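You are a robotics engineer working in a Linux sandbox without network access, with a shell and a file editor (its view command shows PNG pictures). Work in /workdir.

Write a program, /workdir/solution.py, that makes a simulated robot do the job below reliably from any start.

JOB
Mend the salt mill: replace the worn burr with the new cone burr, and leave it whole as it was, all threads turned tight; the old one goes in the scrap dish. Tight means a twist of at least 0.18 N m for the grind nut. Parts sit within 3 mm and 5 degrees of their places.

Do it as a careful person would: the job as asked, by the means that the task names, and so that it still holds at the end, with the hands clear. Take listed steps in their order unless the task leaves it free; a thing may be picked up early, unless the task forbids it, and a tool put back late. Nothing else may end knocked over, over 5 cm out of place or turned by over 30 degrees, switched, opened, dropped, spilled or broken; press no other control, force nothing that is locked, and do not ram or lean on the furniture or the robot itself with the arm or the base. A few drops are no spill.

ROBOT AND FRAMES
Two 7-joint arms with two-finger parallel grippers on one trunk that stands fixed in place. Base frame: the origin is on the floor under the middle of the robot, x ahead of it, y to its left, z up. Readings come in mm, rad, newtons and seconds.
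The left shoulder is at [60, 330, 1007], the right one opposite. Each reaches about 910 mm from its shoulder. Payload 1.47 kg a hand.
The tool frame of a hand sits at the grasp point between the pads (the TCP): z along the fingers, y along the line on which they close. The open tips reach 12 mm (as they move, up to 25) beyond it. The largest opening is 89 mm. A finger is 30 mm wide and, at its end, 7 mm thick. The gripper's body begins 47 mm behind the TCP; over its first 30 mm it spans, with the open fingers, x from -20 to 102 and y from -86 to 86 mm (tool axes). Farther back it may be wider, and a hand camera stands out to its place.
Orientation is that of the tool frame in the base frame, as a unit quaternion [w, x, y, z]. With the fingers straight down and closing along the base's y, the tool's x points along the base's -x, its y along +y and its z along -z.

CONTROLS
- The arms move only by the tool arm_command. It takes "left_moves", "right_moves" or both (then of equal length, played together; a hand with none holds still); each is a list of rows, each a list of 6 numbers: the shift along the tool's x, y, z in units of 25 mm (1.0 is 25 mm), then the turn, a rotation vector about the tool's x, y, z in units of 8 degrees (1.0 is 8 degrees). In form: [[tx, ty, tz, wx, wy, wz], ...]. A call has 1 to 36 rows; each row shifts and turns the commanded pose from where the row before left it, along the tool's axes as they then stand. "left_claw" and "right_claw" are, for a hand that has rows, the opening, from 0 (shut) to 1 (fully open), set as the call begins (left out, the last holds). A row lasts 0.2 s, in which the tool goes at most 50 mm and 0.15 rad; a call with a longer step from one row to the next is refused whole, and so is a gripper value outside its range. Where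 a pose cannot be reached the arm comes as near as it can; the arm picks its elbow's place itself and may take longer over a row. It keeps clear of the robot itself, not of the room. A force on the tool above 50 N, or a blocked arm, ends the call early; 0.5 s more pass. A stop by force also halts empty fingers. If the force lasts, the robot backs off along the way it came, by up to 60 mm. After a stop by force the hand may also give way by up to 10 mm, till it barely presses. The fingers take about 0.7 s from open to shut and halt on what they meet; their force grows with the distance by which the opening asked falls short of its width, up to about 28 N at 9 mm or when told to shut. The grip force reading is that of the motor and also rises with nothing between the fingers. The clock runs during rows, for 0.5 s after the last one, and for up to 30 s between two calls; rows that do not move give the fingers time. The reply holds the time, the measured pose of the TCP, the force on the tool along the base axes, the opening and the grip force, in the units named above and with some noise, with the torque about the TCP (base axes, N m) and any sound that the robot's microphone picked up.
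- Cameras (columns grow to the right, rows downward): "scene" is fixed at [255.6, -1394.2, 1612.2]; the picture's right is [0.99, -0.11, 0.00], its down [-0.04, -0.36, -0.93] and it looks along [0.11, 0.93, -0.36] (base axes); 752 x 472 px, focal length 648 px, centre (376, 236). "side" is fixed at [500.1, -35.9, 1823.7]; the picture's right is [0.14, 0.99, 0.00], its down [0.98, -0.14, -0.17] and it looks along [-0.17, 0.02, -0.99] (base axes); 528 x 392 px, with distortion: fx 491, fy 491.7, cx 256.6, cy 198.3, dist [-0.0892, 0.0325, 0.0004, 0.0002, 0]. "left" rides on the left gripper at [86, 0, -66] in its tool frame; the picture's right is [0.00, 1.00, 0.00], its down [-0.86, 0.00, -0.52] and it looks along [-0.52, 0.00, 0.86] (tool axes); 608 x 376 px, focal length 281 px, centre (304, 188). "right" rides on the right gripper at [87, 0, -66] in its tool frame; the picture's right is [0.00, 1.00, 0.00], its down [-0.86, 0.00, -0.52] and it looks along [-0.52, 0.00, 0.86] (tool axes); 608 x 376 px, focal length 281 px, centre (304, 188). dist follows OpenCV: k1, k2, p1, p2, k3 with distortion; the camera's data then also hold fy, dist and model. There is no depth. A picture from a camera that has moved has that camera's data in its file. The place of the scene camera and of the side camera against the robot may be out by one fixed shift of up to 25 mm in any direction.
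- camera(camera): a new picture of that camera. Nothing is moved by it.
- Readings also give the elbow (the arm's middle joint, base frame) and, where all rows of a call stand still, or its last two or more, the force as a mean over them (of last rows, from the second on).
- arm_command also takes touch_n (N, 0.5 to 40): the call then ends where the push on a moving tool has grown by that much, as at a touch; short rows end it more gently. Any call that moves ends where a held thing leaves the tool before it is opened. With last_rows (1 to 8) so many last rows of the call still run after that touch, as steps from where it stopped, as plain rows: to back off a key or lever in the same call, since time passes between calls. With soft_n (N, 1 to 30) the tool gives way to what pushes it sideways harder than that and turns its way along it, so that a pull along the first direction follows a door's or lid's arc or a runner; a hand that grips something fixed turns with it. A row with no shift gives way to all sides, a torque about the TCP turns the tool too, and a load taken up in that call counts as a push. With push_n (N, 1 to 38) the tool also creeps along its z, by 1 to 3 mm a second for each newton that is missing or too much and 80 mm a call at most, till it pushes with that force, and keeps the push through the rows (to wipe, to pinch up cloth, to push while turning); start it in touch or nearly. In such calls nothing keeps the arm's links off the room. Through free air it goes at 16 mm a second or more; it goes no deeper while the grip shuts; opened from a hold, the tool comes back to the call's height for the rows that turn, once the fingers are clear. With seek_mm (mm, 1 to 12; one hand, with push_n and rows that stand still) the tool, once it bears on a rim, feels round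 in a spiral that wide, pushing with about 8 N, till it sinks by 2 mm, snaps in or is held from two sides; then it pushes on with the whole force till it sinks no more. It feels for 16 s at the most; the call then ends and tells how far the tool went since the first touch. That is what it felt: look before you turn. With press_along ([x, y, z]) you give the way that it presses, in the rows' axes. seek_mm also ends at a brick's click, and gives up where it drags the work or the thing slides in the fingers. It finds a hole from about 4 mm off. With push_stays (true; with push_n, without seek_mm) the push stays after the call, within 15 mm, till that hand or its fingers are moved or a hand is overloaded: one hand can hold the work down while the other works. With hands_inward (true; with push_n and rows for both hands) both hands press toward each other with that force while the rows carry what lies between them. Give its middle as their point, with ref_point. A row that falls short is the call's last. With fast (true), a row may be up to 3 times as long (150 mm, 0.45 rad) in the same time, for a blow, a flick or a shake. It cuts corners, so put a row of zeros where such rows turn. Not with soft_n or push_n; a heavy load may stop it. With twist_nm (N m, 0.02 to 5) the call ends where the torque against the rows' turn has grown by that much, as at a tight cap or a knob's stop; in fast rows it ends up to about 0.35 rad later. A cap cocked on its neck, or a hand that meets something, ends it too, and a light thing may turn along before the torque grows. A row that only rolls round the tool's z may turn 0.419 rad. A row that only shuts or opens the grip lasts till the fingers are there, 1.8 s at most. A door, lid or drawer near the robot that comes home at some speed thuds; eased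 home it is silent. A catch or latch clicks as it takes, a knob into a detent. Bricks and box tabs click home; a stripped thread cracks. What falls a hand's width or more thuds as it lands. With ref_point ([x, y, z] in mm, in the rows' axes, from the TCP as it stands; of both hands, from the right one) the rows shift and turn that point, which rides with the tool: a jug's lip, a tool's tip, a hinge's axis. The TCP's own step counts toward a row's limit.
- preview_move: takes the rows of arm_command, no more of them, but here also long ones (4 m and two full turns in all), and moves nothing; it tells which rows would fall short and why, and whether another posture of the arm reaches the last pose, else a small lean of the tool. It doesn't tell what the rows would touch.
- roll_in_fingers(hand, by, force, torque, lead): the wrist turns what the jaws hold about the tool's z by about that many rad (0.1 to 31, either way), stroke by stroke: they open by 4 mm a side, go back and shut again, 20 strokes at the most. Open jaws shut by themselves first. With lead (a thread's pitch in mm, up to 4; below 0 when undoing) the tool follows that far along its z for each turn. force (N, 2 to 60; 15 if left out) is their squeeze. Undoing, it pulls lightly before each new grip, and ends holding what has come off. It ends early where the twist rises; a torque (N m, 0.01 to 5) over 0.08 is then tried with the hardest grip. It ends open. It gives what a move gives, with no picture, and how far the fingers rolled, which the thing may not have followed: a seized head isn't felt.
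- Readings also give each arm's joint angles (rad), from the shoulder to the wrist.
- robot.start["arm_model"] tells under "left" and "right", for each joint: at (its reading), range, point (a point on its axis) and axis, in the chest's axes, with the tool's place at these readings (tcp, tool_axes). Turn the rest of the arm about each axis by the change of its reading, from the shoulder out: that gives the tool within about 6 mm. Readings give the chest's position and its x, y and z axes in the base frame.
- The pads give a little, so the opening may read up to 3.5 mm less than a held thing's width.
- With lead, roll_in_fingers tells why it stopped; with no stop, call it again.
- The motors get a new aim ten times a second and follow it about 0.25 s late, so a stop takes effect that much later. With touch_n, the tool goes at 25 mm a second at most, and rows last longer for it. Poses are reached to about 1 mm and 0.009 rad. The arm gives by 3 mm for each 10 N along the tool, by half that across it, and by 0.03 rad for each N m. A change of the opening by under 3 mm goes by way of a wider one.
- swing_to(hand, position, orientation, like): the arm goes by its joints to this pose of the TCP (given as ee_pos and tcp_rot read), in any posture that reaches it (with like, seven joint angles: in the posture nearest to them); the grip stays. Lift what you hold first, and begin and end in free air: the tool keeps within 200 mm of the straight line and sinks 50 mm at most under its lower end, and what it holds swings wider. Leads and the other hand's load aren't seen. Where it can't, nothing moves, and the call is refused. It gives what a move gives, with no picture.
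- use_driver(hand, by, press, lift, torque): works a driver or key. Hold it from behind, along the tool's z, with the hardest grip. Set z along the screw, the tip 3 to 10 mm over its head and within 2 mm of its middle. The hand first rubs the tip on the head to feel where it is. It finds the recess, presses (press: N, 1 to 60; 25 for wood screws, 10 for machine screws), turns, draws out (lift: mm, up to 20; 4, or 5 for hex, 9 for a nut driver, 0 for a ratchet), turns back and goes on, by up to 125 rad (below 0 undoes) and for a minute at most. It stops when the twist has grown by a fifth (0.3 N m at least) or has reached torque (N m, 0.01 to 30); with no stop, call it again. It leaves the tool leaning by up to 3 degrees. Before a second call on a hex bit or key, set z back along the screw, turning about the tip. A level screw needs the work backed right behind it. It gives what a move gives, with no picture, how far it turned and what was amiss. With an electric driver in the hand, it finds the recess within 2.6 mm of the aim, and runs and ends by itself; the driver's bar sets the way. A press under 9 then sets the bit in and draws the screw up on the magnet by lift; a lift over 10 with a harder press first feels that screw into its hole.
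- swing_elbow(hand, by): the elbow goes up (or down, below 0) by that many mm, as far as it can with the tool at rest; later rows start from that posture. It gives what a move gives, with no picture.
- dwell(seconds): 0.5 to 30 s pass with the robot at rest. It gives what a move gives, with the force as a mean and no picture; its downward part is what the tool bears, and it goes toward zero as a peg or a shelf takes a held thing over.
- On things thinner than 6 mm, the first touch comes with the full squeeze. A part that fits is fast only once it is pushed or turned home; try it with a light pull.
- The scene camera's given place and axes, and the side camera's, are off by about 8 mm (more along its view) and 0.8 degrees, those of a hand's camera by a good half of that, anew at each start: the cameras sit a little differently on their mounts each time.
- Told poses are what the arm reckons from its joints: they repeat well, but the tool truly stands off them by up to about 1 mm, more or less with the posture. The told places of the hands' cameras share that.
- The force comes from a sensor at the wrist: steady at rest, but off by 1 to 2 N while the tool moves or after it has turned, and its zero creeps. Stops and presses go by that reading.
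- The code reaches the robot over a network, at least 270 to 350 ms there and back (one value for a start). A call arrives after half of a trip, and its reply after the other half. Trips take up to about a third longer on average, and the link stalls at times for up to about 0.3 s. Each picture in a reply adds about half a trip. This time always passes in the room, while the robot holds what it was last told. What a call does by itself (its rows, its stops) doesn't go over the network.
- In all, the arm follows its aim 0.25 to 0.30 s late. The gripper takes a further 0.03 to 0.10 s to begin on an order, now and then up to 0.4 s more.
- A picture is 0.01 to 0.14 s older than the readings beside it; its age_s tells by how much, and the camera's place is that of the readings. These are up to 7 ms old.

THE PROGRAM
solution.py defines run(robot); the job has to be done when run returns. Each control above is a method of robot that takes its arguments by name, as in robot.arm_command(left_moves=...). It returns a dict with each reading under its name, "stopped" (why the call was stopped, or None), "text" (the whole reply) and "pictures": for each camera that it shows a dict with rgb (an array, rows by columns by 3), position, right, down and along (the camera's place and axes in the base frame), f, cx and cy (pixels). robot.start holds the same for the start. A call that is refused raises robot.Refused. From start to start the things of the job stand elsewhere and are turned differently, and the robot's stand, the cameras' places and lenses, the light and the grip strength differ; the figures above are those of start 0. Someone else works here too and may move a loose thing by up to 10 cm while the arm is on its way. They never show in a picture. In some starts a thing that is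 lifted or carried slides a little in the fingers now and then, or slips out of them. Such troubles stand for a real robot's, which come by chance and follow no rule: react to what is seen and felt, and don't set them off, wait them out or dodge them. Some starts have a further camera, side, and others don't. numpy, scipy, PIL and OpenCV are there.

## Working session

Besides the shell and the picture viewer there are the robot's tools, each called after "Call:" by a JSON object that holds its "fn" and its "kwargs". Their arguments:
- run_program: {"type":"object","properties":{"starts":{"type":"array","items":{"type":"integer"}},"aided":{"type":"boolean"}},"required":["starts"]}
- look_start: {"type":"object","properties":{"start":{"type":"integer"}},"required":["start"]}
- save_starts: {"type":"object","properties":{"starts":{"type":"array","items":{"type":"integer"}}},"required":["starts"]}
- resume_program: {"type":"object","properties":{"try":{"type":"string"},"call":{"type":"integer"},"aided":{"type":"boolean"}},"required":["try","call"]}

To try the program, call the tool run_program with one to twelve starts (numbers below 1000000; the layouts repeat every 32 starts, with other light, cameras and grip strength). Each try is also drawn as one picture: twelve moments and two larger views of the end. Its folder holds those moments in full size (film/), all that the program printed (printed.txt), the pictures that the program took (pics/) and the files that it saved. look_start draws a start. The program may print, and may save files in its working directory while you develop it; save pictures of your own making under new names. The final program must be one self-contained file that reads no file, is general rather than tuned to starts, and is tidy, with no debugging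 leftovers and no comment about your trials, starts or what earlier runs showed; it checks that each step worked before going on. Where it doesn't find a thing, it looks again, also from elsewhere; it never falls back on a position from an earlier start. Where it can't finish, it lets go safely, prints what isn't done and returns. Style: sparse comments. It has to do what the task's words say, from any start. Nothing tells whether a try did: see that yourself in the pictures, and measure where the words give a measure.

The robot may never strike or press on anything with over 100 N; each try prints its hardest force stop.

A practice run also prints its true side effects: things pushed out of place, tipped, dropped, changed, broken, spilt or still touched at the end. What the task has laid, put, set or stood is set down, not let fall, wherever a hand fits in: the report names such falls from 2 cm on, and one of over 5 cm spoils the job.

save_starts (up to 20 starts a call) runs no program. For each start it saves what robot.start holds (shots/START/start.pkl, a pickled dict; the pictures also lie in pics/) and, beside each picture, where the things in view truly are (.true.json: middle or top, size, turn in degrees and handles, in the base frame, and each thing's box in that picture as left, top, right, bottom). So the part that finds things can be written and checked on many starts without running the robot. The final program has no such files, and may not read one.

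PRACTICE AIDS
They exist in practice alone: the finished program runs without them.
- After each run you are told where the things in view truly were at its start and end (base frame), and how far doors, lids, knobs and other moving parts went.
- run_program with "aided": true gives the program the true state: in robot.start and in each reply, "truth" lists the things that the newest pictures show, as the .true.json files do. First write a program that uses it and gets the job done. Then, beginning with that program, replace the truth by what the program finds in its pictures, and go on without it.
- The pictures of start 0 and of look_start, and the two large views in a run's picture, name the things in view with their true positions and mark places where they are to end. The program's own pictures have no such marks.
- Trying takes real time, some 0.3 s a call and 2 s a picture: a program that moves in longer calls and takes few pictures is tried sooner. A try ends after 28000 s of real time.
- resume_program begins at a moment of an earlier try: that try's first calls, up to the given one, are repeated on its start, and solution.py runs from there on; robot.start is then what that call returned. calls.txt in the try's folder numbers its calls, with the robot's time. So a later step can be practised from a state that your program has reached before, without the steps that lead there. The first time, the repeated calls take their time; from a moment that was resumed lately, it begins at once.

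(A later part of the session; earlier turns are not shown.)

```bash
cd /workdir && sed -n 1,460p main.py
```

```text
"""Replaces the worn burr of a salt mill.

The left hand steadies the mill. The right hand does the work and finds everything with its own camera.
Lengths are in mm, heights count from the counter, and a hand's yaw and pitch are in degrees.
"""
from collections import namedtuple
from copy import copy

import cv2
import numpy as np
from scipy import ndimage
from scipy.optimize import least_squares
from scipy.spatial.transform import Rotation

# profile: (level over the middle, radius) from the underside up; bore: the level it reaches and its radius;
# band: the level of the widest stretch; sink: the TCP over the top when gripped upright;
# rim and rest: heights of the underside where the part meets the mill and where it comes to lie.
Part = namedtuple('Part', 'name radius height profile bore band sink rim rest')
CAP = Part('cap', 28, 50, ((-25, 27.6), (23.5, 27.9), (25, 26.4)), (23, 25.4), 0, -12, 115, 105)
NUT = Part('grind nut', 14, 14, ((-7, 8), (-3, 8), (-3, 13.6), (7, 13.1)), (7, 3.2), 2, 14, 144, 137)
NEW = Part('new burr', 14.5, 26, ((-13, 10.7), (1, 14.3), (13, 13.6)), (13, 3.1), 7, 13.5, 144, 105)
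WORN = NEW._replace(name='worn burr', profile=((-13, 10.7), (1, 14.3), (13, 14)))

# axis points from a part's underside to its top.
Pose = namedtuple('Pose', 'middle axis')

COUNTER = 890.0
MILL_RADIUS, RING_TOP, SHAFT_TOP = 29.0, 115.0, 144.0
RING_EDGES = ((16.5, 115.0), (25.25, 114.0), (25.25, 103.75), (28.5, 104.5))
NUT_HOME, THREAD_PITCH, THREAD_TURNS = 145.0, 1.0, 6.0
CAP_GAPS = (0, 5, 10)
DISH_HALF, DISH_CORNER, DISH_HEIGHT, DISH_FLOOR = 51.0, 18.0, 20.0, 4.0
DISH_EDGES = ((50.5, 18.0), (48.0, 21.0))

CRUISE, LOW = 196.0, 40.0
WORK_YAW, STROKE = -188.0, 160.0
HOLD_YAW, HOLD_PITCH, HOLD_HEIGHT = -8.0, 55.0, 76.0
OPEN, FINGERTIP = 89.0, 25.3
LEANS, TURNS = (0, 8, -8, 16, -16, 24, -24, 32, -32), ((-60, 90), (30, -90))
SURE, LIKELY, FAINT, TRACE = 1.0, 0.7, 0.48, 0.38

UP = np.array([0.0, 0.0, 1.0])
STILL = [0.0] * 6


class Stuck(Exception):
    """The job cannot go on."""


class Dropped(Exception):
    """The carried part has left the fingers."""


def at(xy, height=0.0):
    return np.array([xy[0], xy[1], COUNTER + height])


def apart(a, b):
    return np.linalg.norm(np.asarray(a)[..., :2] - np.asarray(b)[..., :2], axis=-1)


def heading(degrees):
    return np.array([np.cos(np.radians(degrees)), np.sin(np.radians(degrees)), 0.0])


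def angle_of(direction):
    return np.degrees(np.arctan2(direction[1], direction[0]))


def tool_axes(yaw, pitch=0.0):
    """Fingers down, tipped by pitch toward the heading yaw; the camera is on the side facing away from it."""
    return Rotation.from_euler('ZY', [yaw, -pitch], degrees=True).as_matrix() @ np.diag([-1.0, 1.0, -1.0])


def grid(centre, half, step):
    x, y = np.meshgrid(*[np.arange(-h, h + step / 2, step) for h in np.broadcast_to(half, 2)], indexing='ij')
    return np.stack([x, y, 0 * x], -1) + centre


def arc(radius, height=0.0, middle=0.0, half=np.pi, count=40):
    """Points on a level circle, each with its tangent."""
    angle = middle + half * (2 * np.arange(count) + 1 - count) / count
    c, s = np.cos(angle), np.sin(angle)
    return np.column_stack([radius * c, radius * s, np.full(count, height), -s, c, 0 * c])


def dish_rim(yaw):
    """Points on the straight sides of the dish's edges, each with its tangent."""
    sides = [(heading(yaw + turn), heading(yaw + turn + 90)) for turn in range(0, 360, 90)]
    return np.array([[*half * (out + offset * along) + height * UP, *along] for half, height in DISH_EDGES
                     for out, along in sides for offset in np.linspace(-0.68, 0.68, 8)])


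def rings(radii, heights=(0.0,), count=12):
    return np.vstack([arc(r, h, count=count)[:, :3] for r in radii for h in heights])


def face(part):
    """The edges on a part's top, round its middle."""
    (level, radius), (end, hole) = part.profile[-1], part.bore
    return np.vstack([arc(radius, level, count=48), arc(hole, level, count=32)][:1 + (end == level)])


def outline(part, axis, eye):
    """All the edges of a part that show from the place eye, both taken from the part's middle."""
    (levels, radii), (end, bore) = np.transpose(part.profile), part.bore
    front = eye - (eye @ axis) * axis
    away = np.linalg.norm(front)
    frame = np.array([front / away, np.cross(axis, front) / away, axis])
    circles = [*part.profile, (levels[0], bore), (end, bore)]
    edges = [arc(radius, level, count=int(16 + 2 * radius)) for level, radius in circles]
    for level in np.arange(levels[0] + 1, levels[-1], 1.8 * np.linalg.norm(eye) / away):
        radius = np.interp(level, levels, radii)
        angle = np.arccos(min(radius / away, 1))
        edges += [[radius * np.cos(angle), side * radius * np.sin(angle), level, 0, 0, 1] for side in (1, -1)]
    edges = np.vstack(edges)
    sight = frame @ eye - edges[:, None, :3]
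    rays = edges[:, None, :3] + np.arange(1, 75, 0.5)[:, None] * sight / np.linalg.norm(sight, axis=2, keepdims=True)
    radius, level = apart(rays, (0, 0)), rays[..., 2]
    solid = (radius < np.interp(level, levels, radii, 0, 0) - 0.15) & ((radius > bore + 0.15) | (level > end))
    return (edges[~solid.any(1)].reshape(-1, 3) @ frame).reshape(-1, 6)


def depth(part, axis):
    """How far a part reaches below its middle."""
    return max(radius * np.hypot(*axis[:2]) - level * axis[2] for level, radius in part.profile)


def on_counter(part, xy, axis=UP):
    return Pose(at(xy, depth(part, axis)), axis)


def upright(pose):
    return pose.axis[2] > 0.9


def on_its_side(pose):
    return abs(pose.axis[2]) < 0.5


def grasp(part, pose, yaw, pitch, turn=0):
    """The TCP that has the part deepest between the pads, with the tips off the counter before and after a turn."""
    if upright(pose) and not pitch:
        return pose.middle + (part.height / 2 + part.sink) * UP
    axes = tool_axes(yaw, pitch)
    axis = axes.T @ pose.axis
    x, inset = np.reshape(np.meshgrid(np.arange(-14, 14.1, 0.5), np.arange(-8, 16, 0.5)), (2, -1))
    middles = np.column_stack([x, 0 * x, FINGERTIP - inset]) - part.band * axis
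    before, after = (depth(part, frame @ axis) + (FINGERTIP * UP - middles) @ frame[2] - 15 * abs(frame[2, 0])
                     for frame in (axes, tool_axes(yaw, pitch + turn)))
    hold = np.minimum(inset, 15 - np.abs(x)) + 0.05 * (inset - np.abs(x))
    return pose.middle - axes @ middles[np.argmax(hold - 100 * ((before < 2) | (after < -4)))]


def lean_cost(pitch):
    return 8 + 0.5 * abs(pitch) if pitch else 0


def finger_boxes(width):
    tip, half = 26.5 - 14.5 * (width / OPEN) ** 2.4, width / 2
    boxes = [((-15, 15), (half, half + 7), (-25, tip)), ((-15, 15), (half + 6, half + 14), (-40, tip - 14)),
             ((-19, 19), (half + 4, half + 34), (-58, tip - 48))]
    return [(x, (side * y[0], side * y[1]), z) for x, y, z in boxes for side in (1, -1)]


def hand_points(width):
    body = [((-18, 18), (-width / 2 - 42, width / 2 + 42), (-100, -40)), ((-38, 38), (-56, 56), (-200, -65)),
            ((-60, -38), (-20, 20), (-135, -95)), ((40, 110), (-20, 20), (-120, -55)),
            ((-53, 53), (-53, 53), (-300, -210))]
    lattices = [np.meshgrid(*[np.linspace(a, b, int(abs(b - a) / 18) + 2) for a, b in box])
                for box in finger_boxes(width) + body]
    return np.vstack([np.stack(lattice, -1).reshape(-1, 3) for lattice in lattices])


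def clearance(points, obstacles):
    """The least gap between points and upright cylinders (x, y, radius, height)."""
    beside = apart(points[:, None], obstacles) - obstacles[:, 2]
    return np.maximum(beside, points[:, None, 2] - COUNTER - obstacles[:, 3]).min(initial=np.inf)


def rise(points, obstacles):
    """How far points must go up to pass over upright cylinders, with a margin and a steep ramp round each."""
    ramps = obstacles[:, 3] + 5 - 2 * np.maximum(apart(points[:, None], obstacles) - obstacles[:, 2] - 18, 0)
    return (COUNTER + ramps - points[:, None, 2]).max(initial=-np.inf)


class View:
    """A picture of the working hand's camera, whose mounting error is a shift and a turn."""

    def __init__(self, picture, tcp, axes, width, mount):
        self.mount = mount
        self.origin = np.array(picture['position'], float)
        self.frame = np.array([picture['right'], picture['down'], picture['along']], float).T
        self.focal, self.centre = picture['f'], np.array([picture['cx'], picture['cy']]) - 0.5
        rgb = cv2.GaussianBlur(np.asarray(picture['rgb'], np.float32), (0, 0), 0.8) + 1
        self.seen = np.ones(rgb.shape[:2], np.float32)
        for box in finger_boxes(width):
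            self.blank(self.seen, np.stack(np.meshgrid(*box), -1).reshape(-1, 3) @ axes.T + tcp)
        margin = 5 if mount.any() else 35
        self.seen = cv2.erode(self.seen, np.ones((margin, margin), np.uint8))

        # Colours are taken against the counter, which is the commonest light one.
        grey = rgb.mean(2)
        low, high = np.percentile(grey[self.seen > 0], [72, 90])
        tone = rgb / np.median(rgb[(grey >= low) & (grey <= high)], axis=0)
        self.light = tone.mean(2)
        self.warmth = np.log((tone[..., 0] + 0.03) / (tone[..., 2] + 0.03))

        tone = np.log(tone + 0.15)
        gx, gy = cv2.Sobel(tone, -1, 1, 0, scale=0.125), cv2.Sobel(tone, -1, 0, 1, scale=0.125)
        xx, yy, xy = (gx * gx).mean(2), (gy * gy).mean(2), (gx * gy).mean(2)
        energy = cv2.GaussianBlur(xx + yy, (0, 0), 1.8) + 3 * np.percentile(xx + yy, 30) + 0.012 ** 2
        self.edges = np.dstack([(xx - yy) / energy * self.seen, 2 * xy / energy * self.seen, self.seen])

    @property
    def eye(self):
        return self.origin + self.frame @ self.mount[:3]

    def project(self, points, mount=None):
        mount = self.mount if mount is None else mount
        frame = self.frame @ Rotation.from_rotvec(mount[3:]).as_matrix()
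        p = (points - self.origin - self.frame @ mount[:3]) @ frame
        return self.focal * p[..., :2] / np.maximum(p[..., 2:], 1) + self.centre

    def blank(self, image, points):
        cv2.fillConvexPoly(image, cv2.convexHull(np.round(self.project(points)).astype(np.int32)), 0)

    def without(self, things):
        """A copy of the view with upright cylinders (x, y, radius, height) left out."""
        view = copy(self)
        view.seen = self.seen.copy()
        for x, y, radius, height in things:
            self.blank(view.seen, at((x, y)) + rings([radius + 7], (0, height + 3), 24))
        view.edges = self.edges * view.seen[..., None]
        return view

    def sample(self, image, points):
        pixels = self.project(points).astype(np.float32)
        flat, image = pixels.reshape(-1, pixels.shape[-2], 2), np.asarray(image, np.float32)
        values = [cv2.remap(image, flat[i:i + 30000], None, cv2.INTER_LINEAR) for i in range(0, len(flat), 30000)]
        return np.concatenate(values).reshape(pixels.shape[:-1] + image.shape[2:])

    def match(self, outline, spots):
        """How well the picture's edges run along an outline put at each of the spots."""
        if len(spots) > 2000:
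            return np.concatenate([self.match(outline, some) for some in np.array_split(spots, len(spots) // 1000)])
        points = spots[:, None] + outline[:, :3]
        u, v = np.moveaxis(self.project(points + outline[:, 3:]) - self.project(points), -1, 0)
        c, s, seen = np.moveaxis(self.sample(self.edges, points), -1, 0)
        along = (c * (v * v - u * u) - 2 * s * u * v) / (u * u + v * v + 1e-9)
        return along.sum(-1) / np.maximum(seen.sum(-1), 0.7 * len(outline))

    def fit(self, outline, guess, half):
        """The best place for an outline on the level of a guess, and its score."""
        step = np.linalg.norm(guess + outline[0, :3] - self.eye) / self.focal * 1.4
        spots = grid(guess, half, step).reshape(-1, 3)
        for _ in range(3):
            scores = self.match(outline, spots)
            best = spots[scores.argmax()]
            spots, step = grid(best, step, step / 4).reshape(-1, 3), step / 4
        return best, scores.max()

    def fit_in_depth(self, outline, guess, half, levels):
        """As fit, but also on other levels along the line of sight."""
        ray = guess - self.eye
        return max((self.fit(outline, guess + up * ray / ray[2], half) for up in levels), key=lambda found: found[1])

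    def lettering(self, middle):
        """The dark marks on the cap's top, by radius and degree."""
        marks = self.sample(self.light, middle + rings(np.arange(5, 23), [CAP.height / 2], 360).reshape(-1, 360, 3))
        marks = np.minimum(marks / (cv2.GaussianBlur(marks, (0, 0), 12) + 0.02) - 1, 0)
        marks -= marks.mean(1, keepdims=True)
        return marks / (np.linalg.norm(marks) + 1e-9)


def likeness(marks, others):
    """How alike two letterings are, for each degree of turn between them."""
    return np.fft.irfft((np.fft.rfft(marks) * np.fft.rfft(others).conj()).sum(0))


def share(views, test, points):
    """The share of the points (last axis) that pass a test in the views which show them."""
    passed = sum(v.sample(np.dstack([test(v) * v.seen, v.seen]), points).sum(-2) for v in views)
    return passed[..., 0] / np.maximum(passed[..., 1], 0.6 * points.shape[-2])


def brown(view):
    return (view.warmth > 0.18) & (view.light < 0.42)


def steely(view):
    return (view.warmth < 0.15) & (view.light > 0.3)


def rusty(view):
    return view.warmth > 0.25


def black(view):
    return np.clip((0.72 - view.light) / 0.2, 0, 1) * (view.warmth < 0.12)


def plain(view):
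    light = cv2.GaussianBlur(np.minimum(view.light, 0.97), (0, 0), 1.0)
    return (light > 0.62) & (np.hypot(*np.gradient(light)) < 0.016)


def find_mill(views, centre, half, misses=()):
    """The mill by its wooden body, with steel above it and light counter round it; earlier misses count less."""
    spots = grid(at(centre), half, 5.0)
    signs = ((1.0, brown, rings([18], (3, 15, 30, 42), 6)), (0.5, steely, rings([18], (70, 100, 130), 6)),
             (0.5, lambda view: view.light > 0.6, rings([48])))
    scores = sum(weight * share(views, test, spots[..., None, :] + points) for weight, test, points in signs)
    if scores.max() < 1.2:
        return None
    scores -= 0.4 * sum(apart(spots, miss) < 50 for miss in misses)
    best = spots.reshape(-1, 3)[scores.argmax()]
    return spots[(scores > scores.max() - 0.03) & (apart(spots, best) < 30)].mean(0)[:2]


def find_dish(views, centre, half):
    """The x, y and yaw of the dish: a dark patch with light counter round it and a square rim."""
    spots = grid(at(centre, DISH_HEIGHT / 2), half, 4.0)
    reach = np.linalg.norm(grid(0, 92, 4.0), axis=-1)
    inside, border = reach < 48, (reach > 72) & (reach < 90)
    dark = share(views, black, spots[..., None, :]).astype(np.float32)
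    scores = cv2.filter2D(dark, -1, inside / inside.sum() - border / border.sum())
    peaks = (scores == ndimage.maximum_filter(scores, 21)) & (scores > 0.3)
    yaws = np.arange(0, 90, 3)
    rims = [dish_rim(yaw) for yaw in yaws]
    for patch in spots[peaks][np.argsort(-scores[peaks])[:6]]:
        near = grid(at(patch), 12, 1.5).reshape(-1, 3)
        matches = np.max([[view.match(rim, near) for rim in rims] for view in views], 0)
        if matches.max() > 0.92:
            return np.array([*near[matches.max(0).argmax(), :2], yaws[matches.max(1).argmax()]])
    return None


def map_counter(views, things):
    """Spots on the counter, the free room round each, and the clutter behind them; known things are left out."""
    spots = grid(at((620, -200)), (350, 580), 5.0)
    free = share([view.without(things) for view in views], plain, spots[..., None, :] + rings([2], count=4)) > 0.7
    for x, y, radius, height in things:
        free |= apart(spots, (x, y)) < radius + 0.3 * height + 18
    labels, _ = ndimage.label(ndimage.binary_opening(free, iterations=2))
    free = labels == np.bincount(labels[labels > 0]).argmax()
    taken = np.maximum.accumulate(free) & ~free
    inset = 5 * ndimage.distance_transform_edt(ndimage.binary_opening(taken, np.ones((13, 13))))[::4, ::4]
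    cells = (inset > 0) & (inset < 70)
    clutter = np.column_stack([spots[::4, ::4][cells][:, :2], np.full(cells.sum(), 14), 60 + 3.5 * inset[cells]])
    # What looks plain behind or between other things may be white or clear clutter.
    free &= ~np.maximum.accumulate(ndimage.binary_opening(taken, np.ones((2, 9))))
    free[free.sum(1) < 0.2 * free.sum(1).max()] = False
    return spots, 5 * ndimage.distance_transform_edt(np.pad(free, 1))[1:-1, 1:-1], clutter


def find_strays(views, spots, room, part):
    """Places on the free counter where something of a part's size shows; best first."""
    odd = share(views, lambda view: ~plain(view), spots[..., None, :] + rings([2], [5], 4)).astype(np.float32)
    reach = np.linalg.norm(grid(0, 60, 5.0), axis=-1) - part.radius
    inside, border = reach < 3, (reach > 16) & (reach < 30)
    scores = cv2.filter2D(odd, -1, inside / inside.sum() - border / border.sum()) + 1e-6 * room
    peaks = (scores == ndimage.maximum_filter(scores, 11)) & (scores > 0.12) & (room > 5)
    return spots[peaks][np.argsort(-scores[peaks])]


def resting_axes(part):
    """The ways in which a part can lie; a burr also rests on its cone."""
    slopes = np.radians([0, 16] if part in (NEW, WORN) else [0])
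    return [UP, -UP] + [np.cos(slope) * heading(yaw) + np.sin(slope) * UP
                        for slope in slopes for yaw in np.arange(0, 360, 140 / part.radius)]


def recognise(views, part, xy, half, axes):
    """The pose of a part on the counter, with one of the axes, that fits the pictures best; and its score.

    The pictures may disagree about its place by a little.
    """
    fits = []
    for axis in axes:
        middle = on_counter(part, xy, axis).middle
        outlines, spots = [outline(part, axis, view.eye - middle) for view in views], grid(middle, half, 1.5)
        scores = sum(ndimage.maximum_filter(view.match(edges, spots.reshape(-1, 3)).reshape(spots.shape[:2]), 2)
                     for view, edges in zip(views, outlines))
        fits.append((scores.max(), spots.reshape(-1, 3)[scores.argmax()], axis, outlines))
    poses = []
    for _, spot, axis, outlines in sorted(fits, key=lambda fit: -fit[0])[:8]:
        middles, scores = zip(*[view.fit(edges, spot, 2) for view, edges in zip(views, outlines)])
        weight = np.dot([len(edges) for edges in outlines], np.subtract(scores, 0.4))
        poses.append((weight, Pose(np.mean(middles, 0), axis), np.mean(scores)))
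    return max(poses, key=lambda pose: pose[0])[1:]


def closed_end_first(views, pose):
    """The pose of the cap on its side, with the axis put right: the open end is the dark one."""
    disc, evidence = rings([12, 17, 21]) @ np.array([np.cross(pose.axis, UP), UP, pose.axis]), 0
    for view in views:
        facing = (view.eye - pose.middle) @ pose.axis
        if abs(facing) > 0.8 * CAP.height:
            end = view.sample(view.light, pose.middle + np.sign(facing) * CAP.height / 2 * pose.axis + disc)
            evidence += np.sign(facing) * (np.percentile(end, 30) - 0.44)
    return Pose(pose.middle, -pose.axis) if evidence < 0 else pose


def calibrate(views, pixels, guess):
    """The camera's mounting error, the place of a point that all views show, and the misfit in pixels."""
    def misfit(x):
        errors = [view.project(guess + [x[6], x[7], 0], x[:6]) - pixel for view, pixel in zip(views, pixels)]
        return np.r_[np.ravel(errors), x[:3] / 15, x[3:6] / 0.025]
    result = least_squares(misfit, np.zeros(8), x_scale=[1, 1, 1, 0.005, 0.005, 0.005, 1, 1], loss='soft_l1')
    return result.x[:6], guess + [*result.x[6:], 0], np.abs(result.fun[:-6]).max()


class Arm:
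    """One arm, moved by the place, yaw and pitch of its tool."""

    def __init__(self, robot, side, readings):
        self.robot, self.side, self.readings = robot, side, readings
        joints = np.array(robot.start['arm_model'][side]['point']) + robot.start['chest position']
        self.shoulder = joints[0]
        self.span = np.linalg.norm(joints[3] - joints[1]) + np.linalg.norm(joints[5] - joints[3])
        # The last joint tells which way round the wrist is wound, and so which multiple of 360 belongs to the yaw.
        wound = np.degrees(self.read('joint angles')[6]) + 180
        self.yaw = self.bearing(self.pos) + (wound if side == 'left' else -wound)
        self.pitch, self.load = 0.0, None
        self.sync()

    def read(self, name):
        return self.readings[f'{self.side}_{name}']

    @property
    def pos(self):
        return np.array(self.read('ee_pos'), float)

    @property
    def axes(self):
        return Rotation.from_quat(np.roll(self.read('tcp_rot'), -1)).as_matrix()

    @property
    def arrived(self):
        return np.linalg.norm(self.pos - self.goal) < 10

    def sync(self):
        self.aim, self.goal, self.aim_axes = self.pos, self.pos, self.axes
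        yaw = np.degrees(np.arctan2(-self.axes[0, 1], self.axes[1, 1]))
        self.yaw = yaw + 360 * round((self.yaw - yaw) / 360)

    def bearing(self, pos):
        return angle_of(pos[:2] - self.shoulder[:2])

    def slack(self, pos, axes):
        """How much farther the arm could stretch at this pose."""
        wrist = pos - 247 * axes[:, 2] - self.shoulder
        along = wrist @ axes[:, 2]
        return self.span - 12 - np.hypot(np.linalg.norm(wrist - along * axes[:, 2]) - 76, along)

    def leaned(self, pos, axes):
        """The axes, tipped outward just enough to bring the place within reach."""
        about = heading(self.bearing(pos) - 90)
        for lean in np.radians(np.arange(0, 50, 0.5)):
```

```bash
cd /workdir && sed -n 460,900p main.py
```

```text
        for lean in np.radians(np.arange(0, 50, 0.5)):
            tipped = Rotation.from_rotvec(about * lean).as_matrix() @ axes
            if self.slack(pos, tipped) >= 0:
                break
        return tipped

    def send(self, rows, width=None, **options):
        options[f'{self.side}_moves'] = [[float(value) for value in row] for row in rows]
        if width is not None:
            options[f'{self.side}_claw'] = float(np.clip(width / OPEN, 0, 1))
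        reply = self.robot.arm_command(**options)
        self.readings.update(reply)
        dropped = self.load and ('left the tool' in (reply['stopped'] or '') or not self.grips(self.load))
        if reply['stopped'] or dropped:
            self.sync()
        if dropped:
            raise Dropped
        return reply

    def rows_to(self, pos, yaw, pitch, step):
        """The rows of a straight move from the aim, which goes along."""
        start, change = np.array([self.yaw, self.pitch]), np.array([yaw - self.yaw, pitch - self.pitch])
        distance = np.linalg.norm(pos - self.aim)
        rolling = distance < 2 and pitch == 0 == self.pitch and self.slack(pos, tool_axes(0)) > 0
        count = int(np.ceil(max(distance / step, np.linalg.norm(change) / (22 if rolling else 7), 1)))
        rows, origin = [], self.aim
        for t in np.arange(1, count + 1) / count:
            place = origin + t * (pos - origin)
            axes = self.leaned(place, tool_axes(*start + t * change))
            turn = Rotation.from_matrix(self.aim_axes.T @ axes).as_rotvec()
            limit = 0.41 if rolling and np.linalg.norm(turn[:2]) < 1e-4 else 0.145
            pieces = int(np.linalg.norm(turn) / limit) + 1
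            for _ in range(pieces):
                rows.append([*self.aim_axes.T @ (place - self.aim) / pieces / 25, *np.degrees(turn) / pieces / 8])
                self.aim_axes = self.aim_axes @ Rotation.from_rotvec(turn / pieces).as_matrix()
            self.aim, self.aim_axes = place, axes
        self.goal, self.yaw, self.pitch = pos, yaw, pitch
        return rows

    def go(self, pos=None, yaw=None, pitch=None, width=None, step=35, via=(), wait=0, rest=0, loaded=False, **options):
        """Moves in straight lines, between rows of standing still. In free air a small miss is made up next time."""
        pos = self.goal if pos is None else np.array(pos, float)
        yaw, pitch = self.yaw if yaw is None else yaw, self.pitch if pitch is None else pitch
        rows = [row for pose in (*via, (pos, yaw, pitch)) for row in self.rows_to(*pose, step)]
        rows = [STILL] * wait + rows + [STILL] * rest
        for first in range(0, len(rows), 36):
            reply = self.send(rows[first:first + 36], width, **options)
            if reply['stopped']:
                if 'left the tool' in reply['stopped']:
                    return self.go(pos, yaw, pitch, width, step, **options)
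                if not options:
                    raise Stuck(f'the {self.side} arm was stopped on its way')
                return reply
        if not loaded and not options:
            miss, twist = self.pos - self.aim, Rotation.from_matrix(self.aim_axes.T @ self.axes).as_rotvec()
            gain = 1.0 if np.linalg.norm(miss) > 2.5 else 0.6
            self.aim = self.aim + gain * miss
            self.aim_axes = self.aim_axes @ Rotation.from_rotvec(gain * twist).as_matrix()
        return reply

    def settle(self):
        for _ in range(3):
            if np.linalg.norm(self.pos - self.goal) > 0.5:
                self.go(rest=1)

    def grip(self, width):
        self.send([STILL], width)

    def grips(self, part):
        return -6 < self.read('grip_width') - 2 * part.radius < 3

    def push(self, force, rows=6):
        reply = self.send([STILL] * rows, push_n=force)
        self.sync()
        self.aim = self.aim - 0.72 * max(self.read('contact_force')[2], 0) * UP
        return reply

    def comes_loose(self, lift):
        """Whether what is gripped follows a light pull; if not, the hand goes back."""
        self.go(rest=2, loaded=True)
        before, bearing = self.pos[2], self.read('mean force')[2]
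        self.go(self.goal + lift * UP, rest=3, loaded=True)
        if bearing - self.read('mean force')[2] < 2.5 and self.pos[2] - before > 0.55 * lift:
            return True
        self.go(self.goal - lift * UP, loaded=True)
        return False

    def square_elbow(self):
        """Brings the elbow into the plane of shoulder and hand, away from the other arm."""
        bearing = np.radians(self.bearing(self.pos))
        like = [bearing - 0.1, 0.25, 0.1, 1.35, 0.0, 1.55, bearing - np.radians(self.yaw) - np.pi]
        try:
            self.readings.update(self.robot.swing_to(hand=self.side, position=self.read('ee_pos'),
                                                     orientation=self.read('tcp_rot'), like=[float(q) for q in like]))
        except self.robot.Refused:
            return
        self.sync()


class Job:
    def __init__(self, robot):
        self.robot, self.readings = robot, dict(robot.start)
        self.holder, self.hand = Arm(robot, 'left', self.readings), Arm(robot, 'right', self.readings)
        self.mount = np.zeros(6)
        self.mill = self.dish = self.lettering = self.cap_yaw = None
        self.spots, self.room, self.clutter = None, None, np.zeros((0, 4))
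        self.stack, self.loose = [WORN, NUT, CAP], {}
        self.in_hand = None
        self.holding = False
        self.undone = 0.0

    # Looking

    def look(self):
        reply = self.robot.camera(camera='right')
        self.readings.update(reply)
        hand = self.hand
        return View(reply['pictures']['right'], hand.pos, hand.axes, hand.read('grip_width'), self.mount)

    def pause(self, seconds):
        self.readings.update(self.robot.dwell(seconds=seconds))

    def sweep(self, x):
        """Pictures along the counter, with the fingers shut to hide little."""
        for y in (100, -100, -300, -500):
            self.travel(at((x, y), 250), min(0, self.hand.bearing((x, y)) - 25), width=0)
            yield self.look()

    def look_round(self, xy):
        """Pictures of a place from above and then from several sides."""
        for shift, turn in (((0, 0), 0), ((0, -80), 0), ((-70, 70), 60), ((-70, -20), -70), ((-110, 0), 130)):
            self.travel(at(xy[:2] + shift, self.cruise + 15), WORK_YAW + turn)
            yield self.look()

    def look_from_two_sides(self, xy, yaw=WORK_YAW, height=None):
        views = []
        for side in sorted((yaw + 45, yaw - 45), key=lambda side: abs(side - self.hand.yaw)):
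            self.travel(at(xy, height or self.cruise), side)
            views.append(self.look())
        return views

    def look_closely(self, part, pose, yaw):
        """Two pictures of a part from as low as there is room for, both aslant to its axis."""
        if on_its_side(pose):
            yaw += (angle_of(pose.axis) - yaw + 45) % 90 - 45
        rating, heights = self.judge(part, pose.middle), np.arange(2 * part.radius + 50, CRUISE, 20)
        roomy = (h for h in heights if min(rating(at(pose.middle, h), yaw + side, 0) for side in (45, -45)) > 0)
        self.hand.grip(2 * part.radius + 22)
        return self.look_from_two_sides(pose.middle, yaw, next(roomy, CRUISE))

    def survey(self):
        self.park_holder()
        views, misses, centre = [], [], (620, -100)
        for x in (450, 550, 380, 500):
            views += self.sweep(x)
            self.mill = find_mill(views, centre, (280, 420), misses)
            if self.mill is not None:
                if self.calibrate(views):
                    break
                misses.append(self.mill)
        else:
            raise Stuck('the mill was not found')
        for x in (None, 550, 380):
            views += self.sweep(x) if x else []
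            self.dish = find_dish(views, centre, (300, 460))
            spot, score = max((view.fit(face(NEW), at(centre, NEW.height / 2), (240, 380)) for view in views
                               if view.eye[2] > COUNTER + 280), key=lambda found: found[1])
            if self.dish is not None and score > SURE:
                break
        else:
            raise Stuck('the scrap dish or the new burr was not found')
        self.loose[NEW] = on_counter(NEW, spot)
        self.spots, self.room, self.clutter = map_counter(views, self.things())

    def calibrate(self, views):
        """Works out how the camera sits from pictures of the cap's top, and adds these to the views."""
        top, rim, new, pixels = at(self.mill, self.top_height(CAP)), arc(CAP.profile[-1][1], count=48), [], []
        for yaw, ahead, aside, height in ((-95, 20, 0, 225), (-95, -10, 45, 190), (-188, -20, -80, 255),
                                          (-188, 0, 0, 185), (-275, -10, -45, 195), (-275, 40, 40, 250)):
            self.travel(at(top, height) - ahead * heading(yaw) + aside * heading(yaw + 90), yaw, width=OPEN)
            view = self.look()
            spot, score = view.fit_in_depth(rim, top, 36, np.arange(-12, 13, 4))
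            if score > SURE:
                new.append(view)
                pixels.append(view.project(spot))
        if len(new) < 4:
            return False
        for _ in range(2):
            self.mount[:], top, misfit = calibrate(new, pixels, top)
            pixels = [view.project(view.fit(rim, top, 3)[0]) for view in new]
        self.mill = top[:2]
        views += new
        return misfit < 1.5

    def top_height(self, part):
        return NUT_HOME if part is NUT and not self.undone else part.rest + part.height

    def sight_mill(self, view, half, gap=0):
        """Where a picture shows the mill near its known place, or None. A loose cap stands high by a gap."""
        if CAP in self.stack:
            edges = arc(CAP.profile[-1][1], self.top_height(CAP) + gap, count=48)
        else:
            toward = np.radians(angle_of(view.eye[:2] - self.mill))
            edges = np.vstack([arc(*edge, toward, 1.75, 30) for edge in RING_EDGES])
        spot, score = view.fit(edges, at(self.mill), half)
        return spot[:2] if score > LIKELY else None

    def mill_in_place(self):
        view = self.look()
        spots = (self.sight_mill(view, 8, gap) for gap in CAP_GAPS)
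        return any(spot is not None and apart(spot, self.mill) < 3.5 for spot in spots)

    def centre_on_mill(self):
        """Crosses two lines of sight to the mill's axis; where it has gone, looks round for it."""
        for _ in range(4):
            views = self.look_from_two_sides(self.mill)
            for gap in CAP_GAPS:
                spots = [self.sight_mill(view, 22, gap) for view in views]
                if all(spot is not None for spot in spots) and apart(*spots) < 4:
                    across = [np.cross(at(spot) - view.eye, UP)[:2] for view, spot in zip(views, spots)]
                    self.mill = np.linalg.solve(across, np.sum(np.multiply(across, spots), 1))
                    return views
            if not self.holding:
                self.pause(2)
                found = find_mill(list(self.look_round(self.mill)), self.mill, 150)
                self.mill = self.mill if found is None else found
        raise Stuck('the mill was lost from sight')

    def height_on_mill(self, part):
        """How high two new pictures show the part's top on the mill's axis, or None."""
        views, rim = self.centre_on_mill(), arc(part.profile[-1][1], count=48)
        levels = part.rest + part.height + np.arange(-10, 30, 0.25)
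        scores = np.mean([[view.fit(rim, at(self.mill, level), 0.5)[1] for level in levels] for view in views], 0)
        return levels[scores.argmax()] if scores.max() > LIKELY else None

    def sight(self, part, view, pose, half, least=LIKELY):
        """The pose of a part as a picture shows it near a known one, or None."""
        if upright(pose) or part is CAP and not on_its_side(pose):
            middle, score = view.fit(face(part), pose.middle, half)
            return Pose(middle, pose.axis) if score > least else None
        return pose if view.fit(outline(part, pose.axis, view.eye - pose.middle), pose.middle, 4)[1] > TRACE else None

    def shows_other_end(self, part, view, pose):
        """Whether a close picture shows a standing part the other way up than was thought.

        The cap is told by its lettering, which also gives the yaw at which it will read as it did on the mill.
        """
        if on_its_side(pose):
            return False
        if part is CAP:
            alike = likeness(self.lettering, view.lettering(pose.middle))
            self.cap_yaw = self.hand.yaw + alike.argmax()
            return upright(pose) != (alike.max() > 0.35)
        return upright(pose) and not upright(recognise([view], part, pose.middle, 6, [UP, -UP])[0])

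    def unexplained(self, views, part):
        """Pictures less the mill, the dish and the other parts, where these show at their known places."""
        views = list(views)
        gone = [other for other, known in self.loose.items()
                if other is part or not any(self.sight(other, view, known, 6) for view in views)]
        return [view.without(self.things(but=gone)) for view in views]

    def examine(self, part, xy, overview, closely):
        """The pose of a part near a place on the counter, whichever way it lies, or None; adds to the overview."""
        yaw = self.yaw_along(xy, self.mill - xy[:2], 110) if apart(xy, self.mill) < 120 else WORK_YAW
        axes, known = resting_axes(part), self.loose[part]
        sense_known = on_its_side(known) and apart(xy, known.middle) < 15
        if sense_known:
            axes = [axis for axis in axes if axis @ known.axis > -0.5]
        views = self.unexplained(self.look_from_two_sides(xy, yaw), part)
        overview += views
        pose, score = recognise(views, part, xy, 8, [UP])
        if score < SURE:
            pose, score = recognise(views, part, xy, 20, axes)
        if score < TRACE:
            return None
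        if closely or score < SURE or not upright(pose) or apart(pose.middle, known.middle) > 10:
            views = self.unexplained(self.look_closely(part, pose, yaw), part)
            pose, score = recognise(views, part, pose.middle, 10, axes)
        if part is CAP and on_its_side(pose) and not sense_known:
            pose = closed_end_first(views, pose)
        if part is not CAP and (share(views, rusty, pose.middle + rings([4, 8])) > 0.5) != (part is WORN):
            return None
        return pose if score > FAINT else None

    def places_to_search(self, part, overview):
        """Where a part was last, then the likeliest strays in an overview that is widened by and by."""
        tried = [self.loose[part].middle]
        yield tried[0]
        for count, views in ((2, ()), (3, self.sweep(450)), (3, self.look_round(tried[0])), (4, self.sweep(560))):
            overview += self.unexplained(views, part)
            for _ in range(count):
                for spot in find_strays(overview, self.spots, self.room, part):
                    if apart(tried, spot).min() > 15 and self.approachable(part, spot):
                        tried.append(spot)
                        yield spot
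                        break

    def find(self, part, closely):
        overview = []
        for spot in self.places_to_search(part, overview):
            pose = self.examine(part, spot, overview, closely)
            if pose:
                self.loose[part] = pose
                return pose
        raise Stuck(f'the {part.name} was not found on the counter')

    # Planning

    def things(self, but=()):
        """The job's things as upright cylinders: two for the mill, one for each loose part, five for the dish."""
        top = (CAP.radius, self.top_height(CAP)) if CAP in self.stack else (NUT.radius, NUT.rest + NUT.height)
        things = [(*self.mill, MILL_RADIUS, RING_TOP), (*self.mill, *top)]
        for part, pose in self.loose.items():
            radius = np.hypot(part.radius, part.height / 2) if on_its_side(pose) else part.radius
            things += [(*pose.middle[:2], radius, 2 * depth(part, pose.axis))] * (part not in but)
        x, y, yaw = self.dish
        corners = arc(np.sqrt(2) * (DISH_HALF - DISH_CORNER), 0, np.radians(yaw), count=4)[:, :2] + (x, y)
        things += [(x, y, DISH_HALF, DISH_HEIGHT)] + [(*corner, DISH_CORNER, DISH_HEIGHT) for corner in corners]
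        return np.array(things)

    def judge(self, part, xy):
        """A rating of the hand's poses at a part there: over 0 where it has room and reach."""
        points = hand_points(2 * part.radius + 22)
        things, clutter = self.things(but=[part]), self.clutter[apart(self.clutter, xy) < 330]

        def rating(tcp, yaw, pitch):
            axes = tool_axes(yaw, pitch)
            slack, outward = self.hand.slack(tcp, axes), axes[:, 2] @ heading(self.hand.bearing(tcp))
            # A bent arm whose tool points far outward has a straight wrist, where its joints flip over.
            if slack < 5 or slack > 60 and outward > 0.45:
                return -np.inf
            placed = points @ axes.T + tcp
            gap = clearance(placed, clutter)
            # The clutter's height is a generous guess: reaching into it is a last resort, but not ruled out.
            gap = min(gap if gap > -4 else -4 - 0.01 * rise(placed, clutter), clearance(placed, things)) - 2
            return min(gap, 18) * (4 if gap < 0 else 1 - 0.001 * abs(yaw - WORK_YAW))
        return rating

    def approachable(self, part, xy):
        """Whether a part at a place would be within reach, with room for the fingers to turn round over it."""
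        sweep = at(xy, CRUISE - FINGERTIP) + rings([0, part.radius + 35])
        return (self.hand.slack(at(xy, part.height), tool_axes(self.hand.bearing(xy), max(LEANS))) > 5
                and clearance(sweep, np.vstack([self.things(), self.clutter])) > 0)

    def yaw_along(self, xy, direction, margin):
        """The yaw that heads nearest to a direction at a place, within a margin of the wrist's stops."""
        bearing = self.hand.bearing(xy)
        return bearing - np.clip((bearing - angle_of(direction)) % 360, margin, 360 - margin)

    def yaws(self, xy, along=None):
        """The yaws that the wrist allows at a place; or the one of them that heads along a direction."""
        if along is None:
            return self.hand.bearing(xy) - np.arange(30, 331, 10)
        yaw = self.yaw_along(xy, along, 20)
        return [yaw] if yaw == self.yaw_along(xy, along, 0) else []

    def turning_grasps(self, part, pose, rating):
        """Rating, yaw, pitch and turn of the grasps with room to give a part a quarter turn toward upright."""
        grasps = []
        for along, (pitch, turn) in zip((pose.axis, -pose.axis) if on_its_side(pose) else [None], TURNS):
            for yaw in self.yaws(pose.middle, along):
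                tcp = grasp(part, pose, yaw, pitch, turn)
                turned = pose.middle + tool_axes(yaw, pitch + turn) @ tool_axes(yaw, pitch).T @ (tcp - pose.middle)
                grasps.append((min(rating(tcp, yaw, pitch), rating(turned, yaw, pitch + turn)), yaw, pitch, turn))
        return [choice for choice in grasps if choice[0] > 0]

    def best_grasp(self, part, pose, erect):
        """The yaw and pitch to pick a part with, and the turn that is to follow."""
        rating = self.judge(part, pose.middle)
        grasps = self.turning_grasps(part, pose, rating) if erect and not upright(pose) else []
        if not grasps:
            ways = (pose.axis, -pose.axis) if on_its_side(pose) else [None]
            grasps = [(rating(grasp(part, pose, yaw, pitch), yaw, pitch) - lean_cost(pitch), yaw, pitch, 0)
                      for along in ways for yaw in self.yaws(pose.middle, along) for pitch in LEANS]
        if max(grasps)[0] < -50:
            raise Stuck(f'the {part.name} cannot be reached')
        return max(grasps)[1:]

    def settings(self, xy, height, pitches):
        """Rating, yaw and pitch of the ways to put the carried part down at a place; best first."""
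        rating = self.judge(self.hand.load, xy)
        return sorted(((rating(self.carrying_pose(xy, height, yaw, pitch), yaw, pitch)
                        - lean_cost(pitch - self.hand.pitch), yaw, pitch)
                       for yaw in self.yaws(xy) for pitch in pitches), reverse=True)

    def free_spot(self, part):
        """A roomy place within easy reach, away from the holding arm, and the yaw to put the carried part there."""
        spots, room = self.spots[::4, ::4].reshape(-1, 3), self.room[::4, ::4].ravel()
        things = self.things(but=[part])
        gap = (apart(spots[:, None], things) - things[:, 2]).min(1)
        aside = self.mill[1] - spots[:, 1] - 70
        worth = np.minimum(np.minimum(gap, aside) - part.radius, 55) + np.minimum(room - part.radius, 90)
        usable = (np.minimum(gap, room) > part.radius + 20) & ((aside > part.radius + 20) | (not self.holding))
        for spot in spots[usable][np.argsort((0.1 * apart(spots, self.mill) - worth)[usable])]:
            if self.hand.slack(spot + CRUISE * UP, tool_axes(0)) > 15:
                for rating, yaw, pitch in self.settings(spot, 0, [self.hand.pitch]):
                    pose = on_counter(part, spot, tool_axes(yaw, pitch) @ self.in_hand.axis)
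                    if rating > 3 and (upright(pose) or any(
                            choice[0] > 6 for choice in self.turning_grasps(part, pose, self.judge(part, spot)))):
                        return spot[:2], yaw
                    if not on_its_side(pose):
                        break
        raise Stuck(f'there is no room to put the {part.name} down')

    # Moving

    @property
    def cruise(self):
        """A height at which a carried part clears the mill even if it has slid to the fingertips."""
        return max(CRUISE, NUT.rest + NUT.height + FINGERTIP + 2 * self.hand.load.radius) if self.hand.load else CRUISE

    def travel(self, pos, yaw, pitch=0.0, width=None):
        """Takes the working hand up, over everything on the counter, and down to a pose."""
        hand, level = self.hand, max(COUNTER + self.cruise, pos[2])
        if hand.goal[2] < level - 3:
            hand.go([*hand.goal[:2], level], step=25)
            if hand.pos[2] < COUNTER + CRUISE - 25:
                raise Stuck('the right arm does not come up')
        hand.go([*pos[:2], level], yaw, pitch, width, step=30)
        if not hand.arrived:
            hand.square_elbow()
            hand.go([*pos[:2], level], yaw, pitch, step=30)
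        if pos[2] < level:
            if not hand.arrived:
                raise Stuck('a place is out of reach')
            if clearance(hand_points(hand.read('grip_width')) @ hand.axes.T + pos, self.clutter) > 0:
                hand.go(pos, step=25)
            elif hand.go(pos, step=5, touch_n=4)['stopped']:
                raise Stuck('something is in the way of the hand')

    def carry(self, pos, yaw, pitch=0.0):
        """Takes the held part to a pose, no higher than what is on the way asks for, so that it cannot fall far."""
        hand, holder, part = self.hand, self.holder, self.hand.load
        slid = rings([part.radius + 3], [FINGERTIP + 2 * depth(part, self.held().axis)])
        points = np.vstack([hand_points(2 * part.radius)[::2], slid + self.in_hand.middle * (1, 1, 0)])
        other = hand_points(2 * MILL_RADIUS)[::5] @ holder.axes.T + holder.pos
        obstacles = np.vstack([self.things(), self.clutter, np.insert(other - at((0, 0), -10), 2, 12, axis=1)])
        count, via = int(max(apart(hand.goal, pos) / 20, abs(yaw - hand.yaw) / 14)) + 2, []
        for x, y, *angles in np.linspace([*hand.goal[:2], hand.yaw, hand.pitch], [*pos[:2], yaw, pitch], count):
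            near = obstacles[apart(obstacles, (x, y)) < 280]
```

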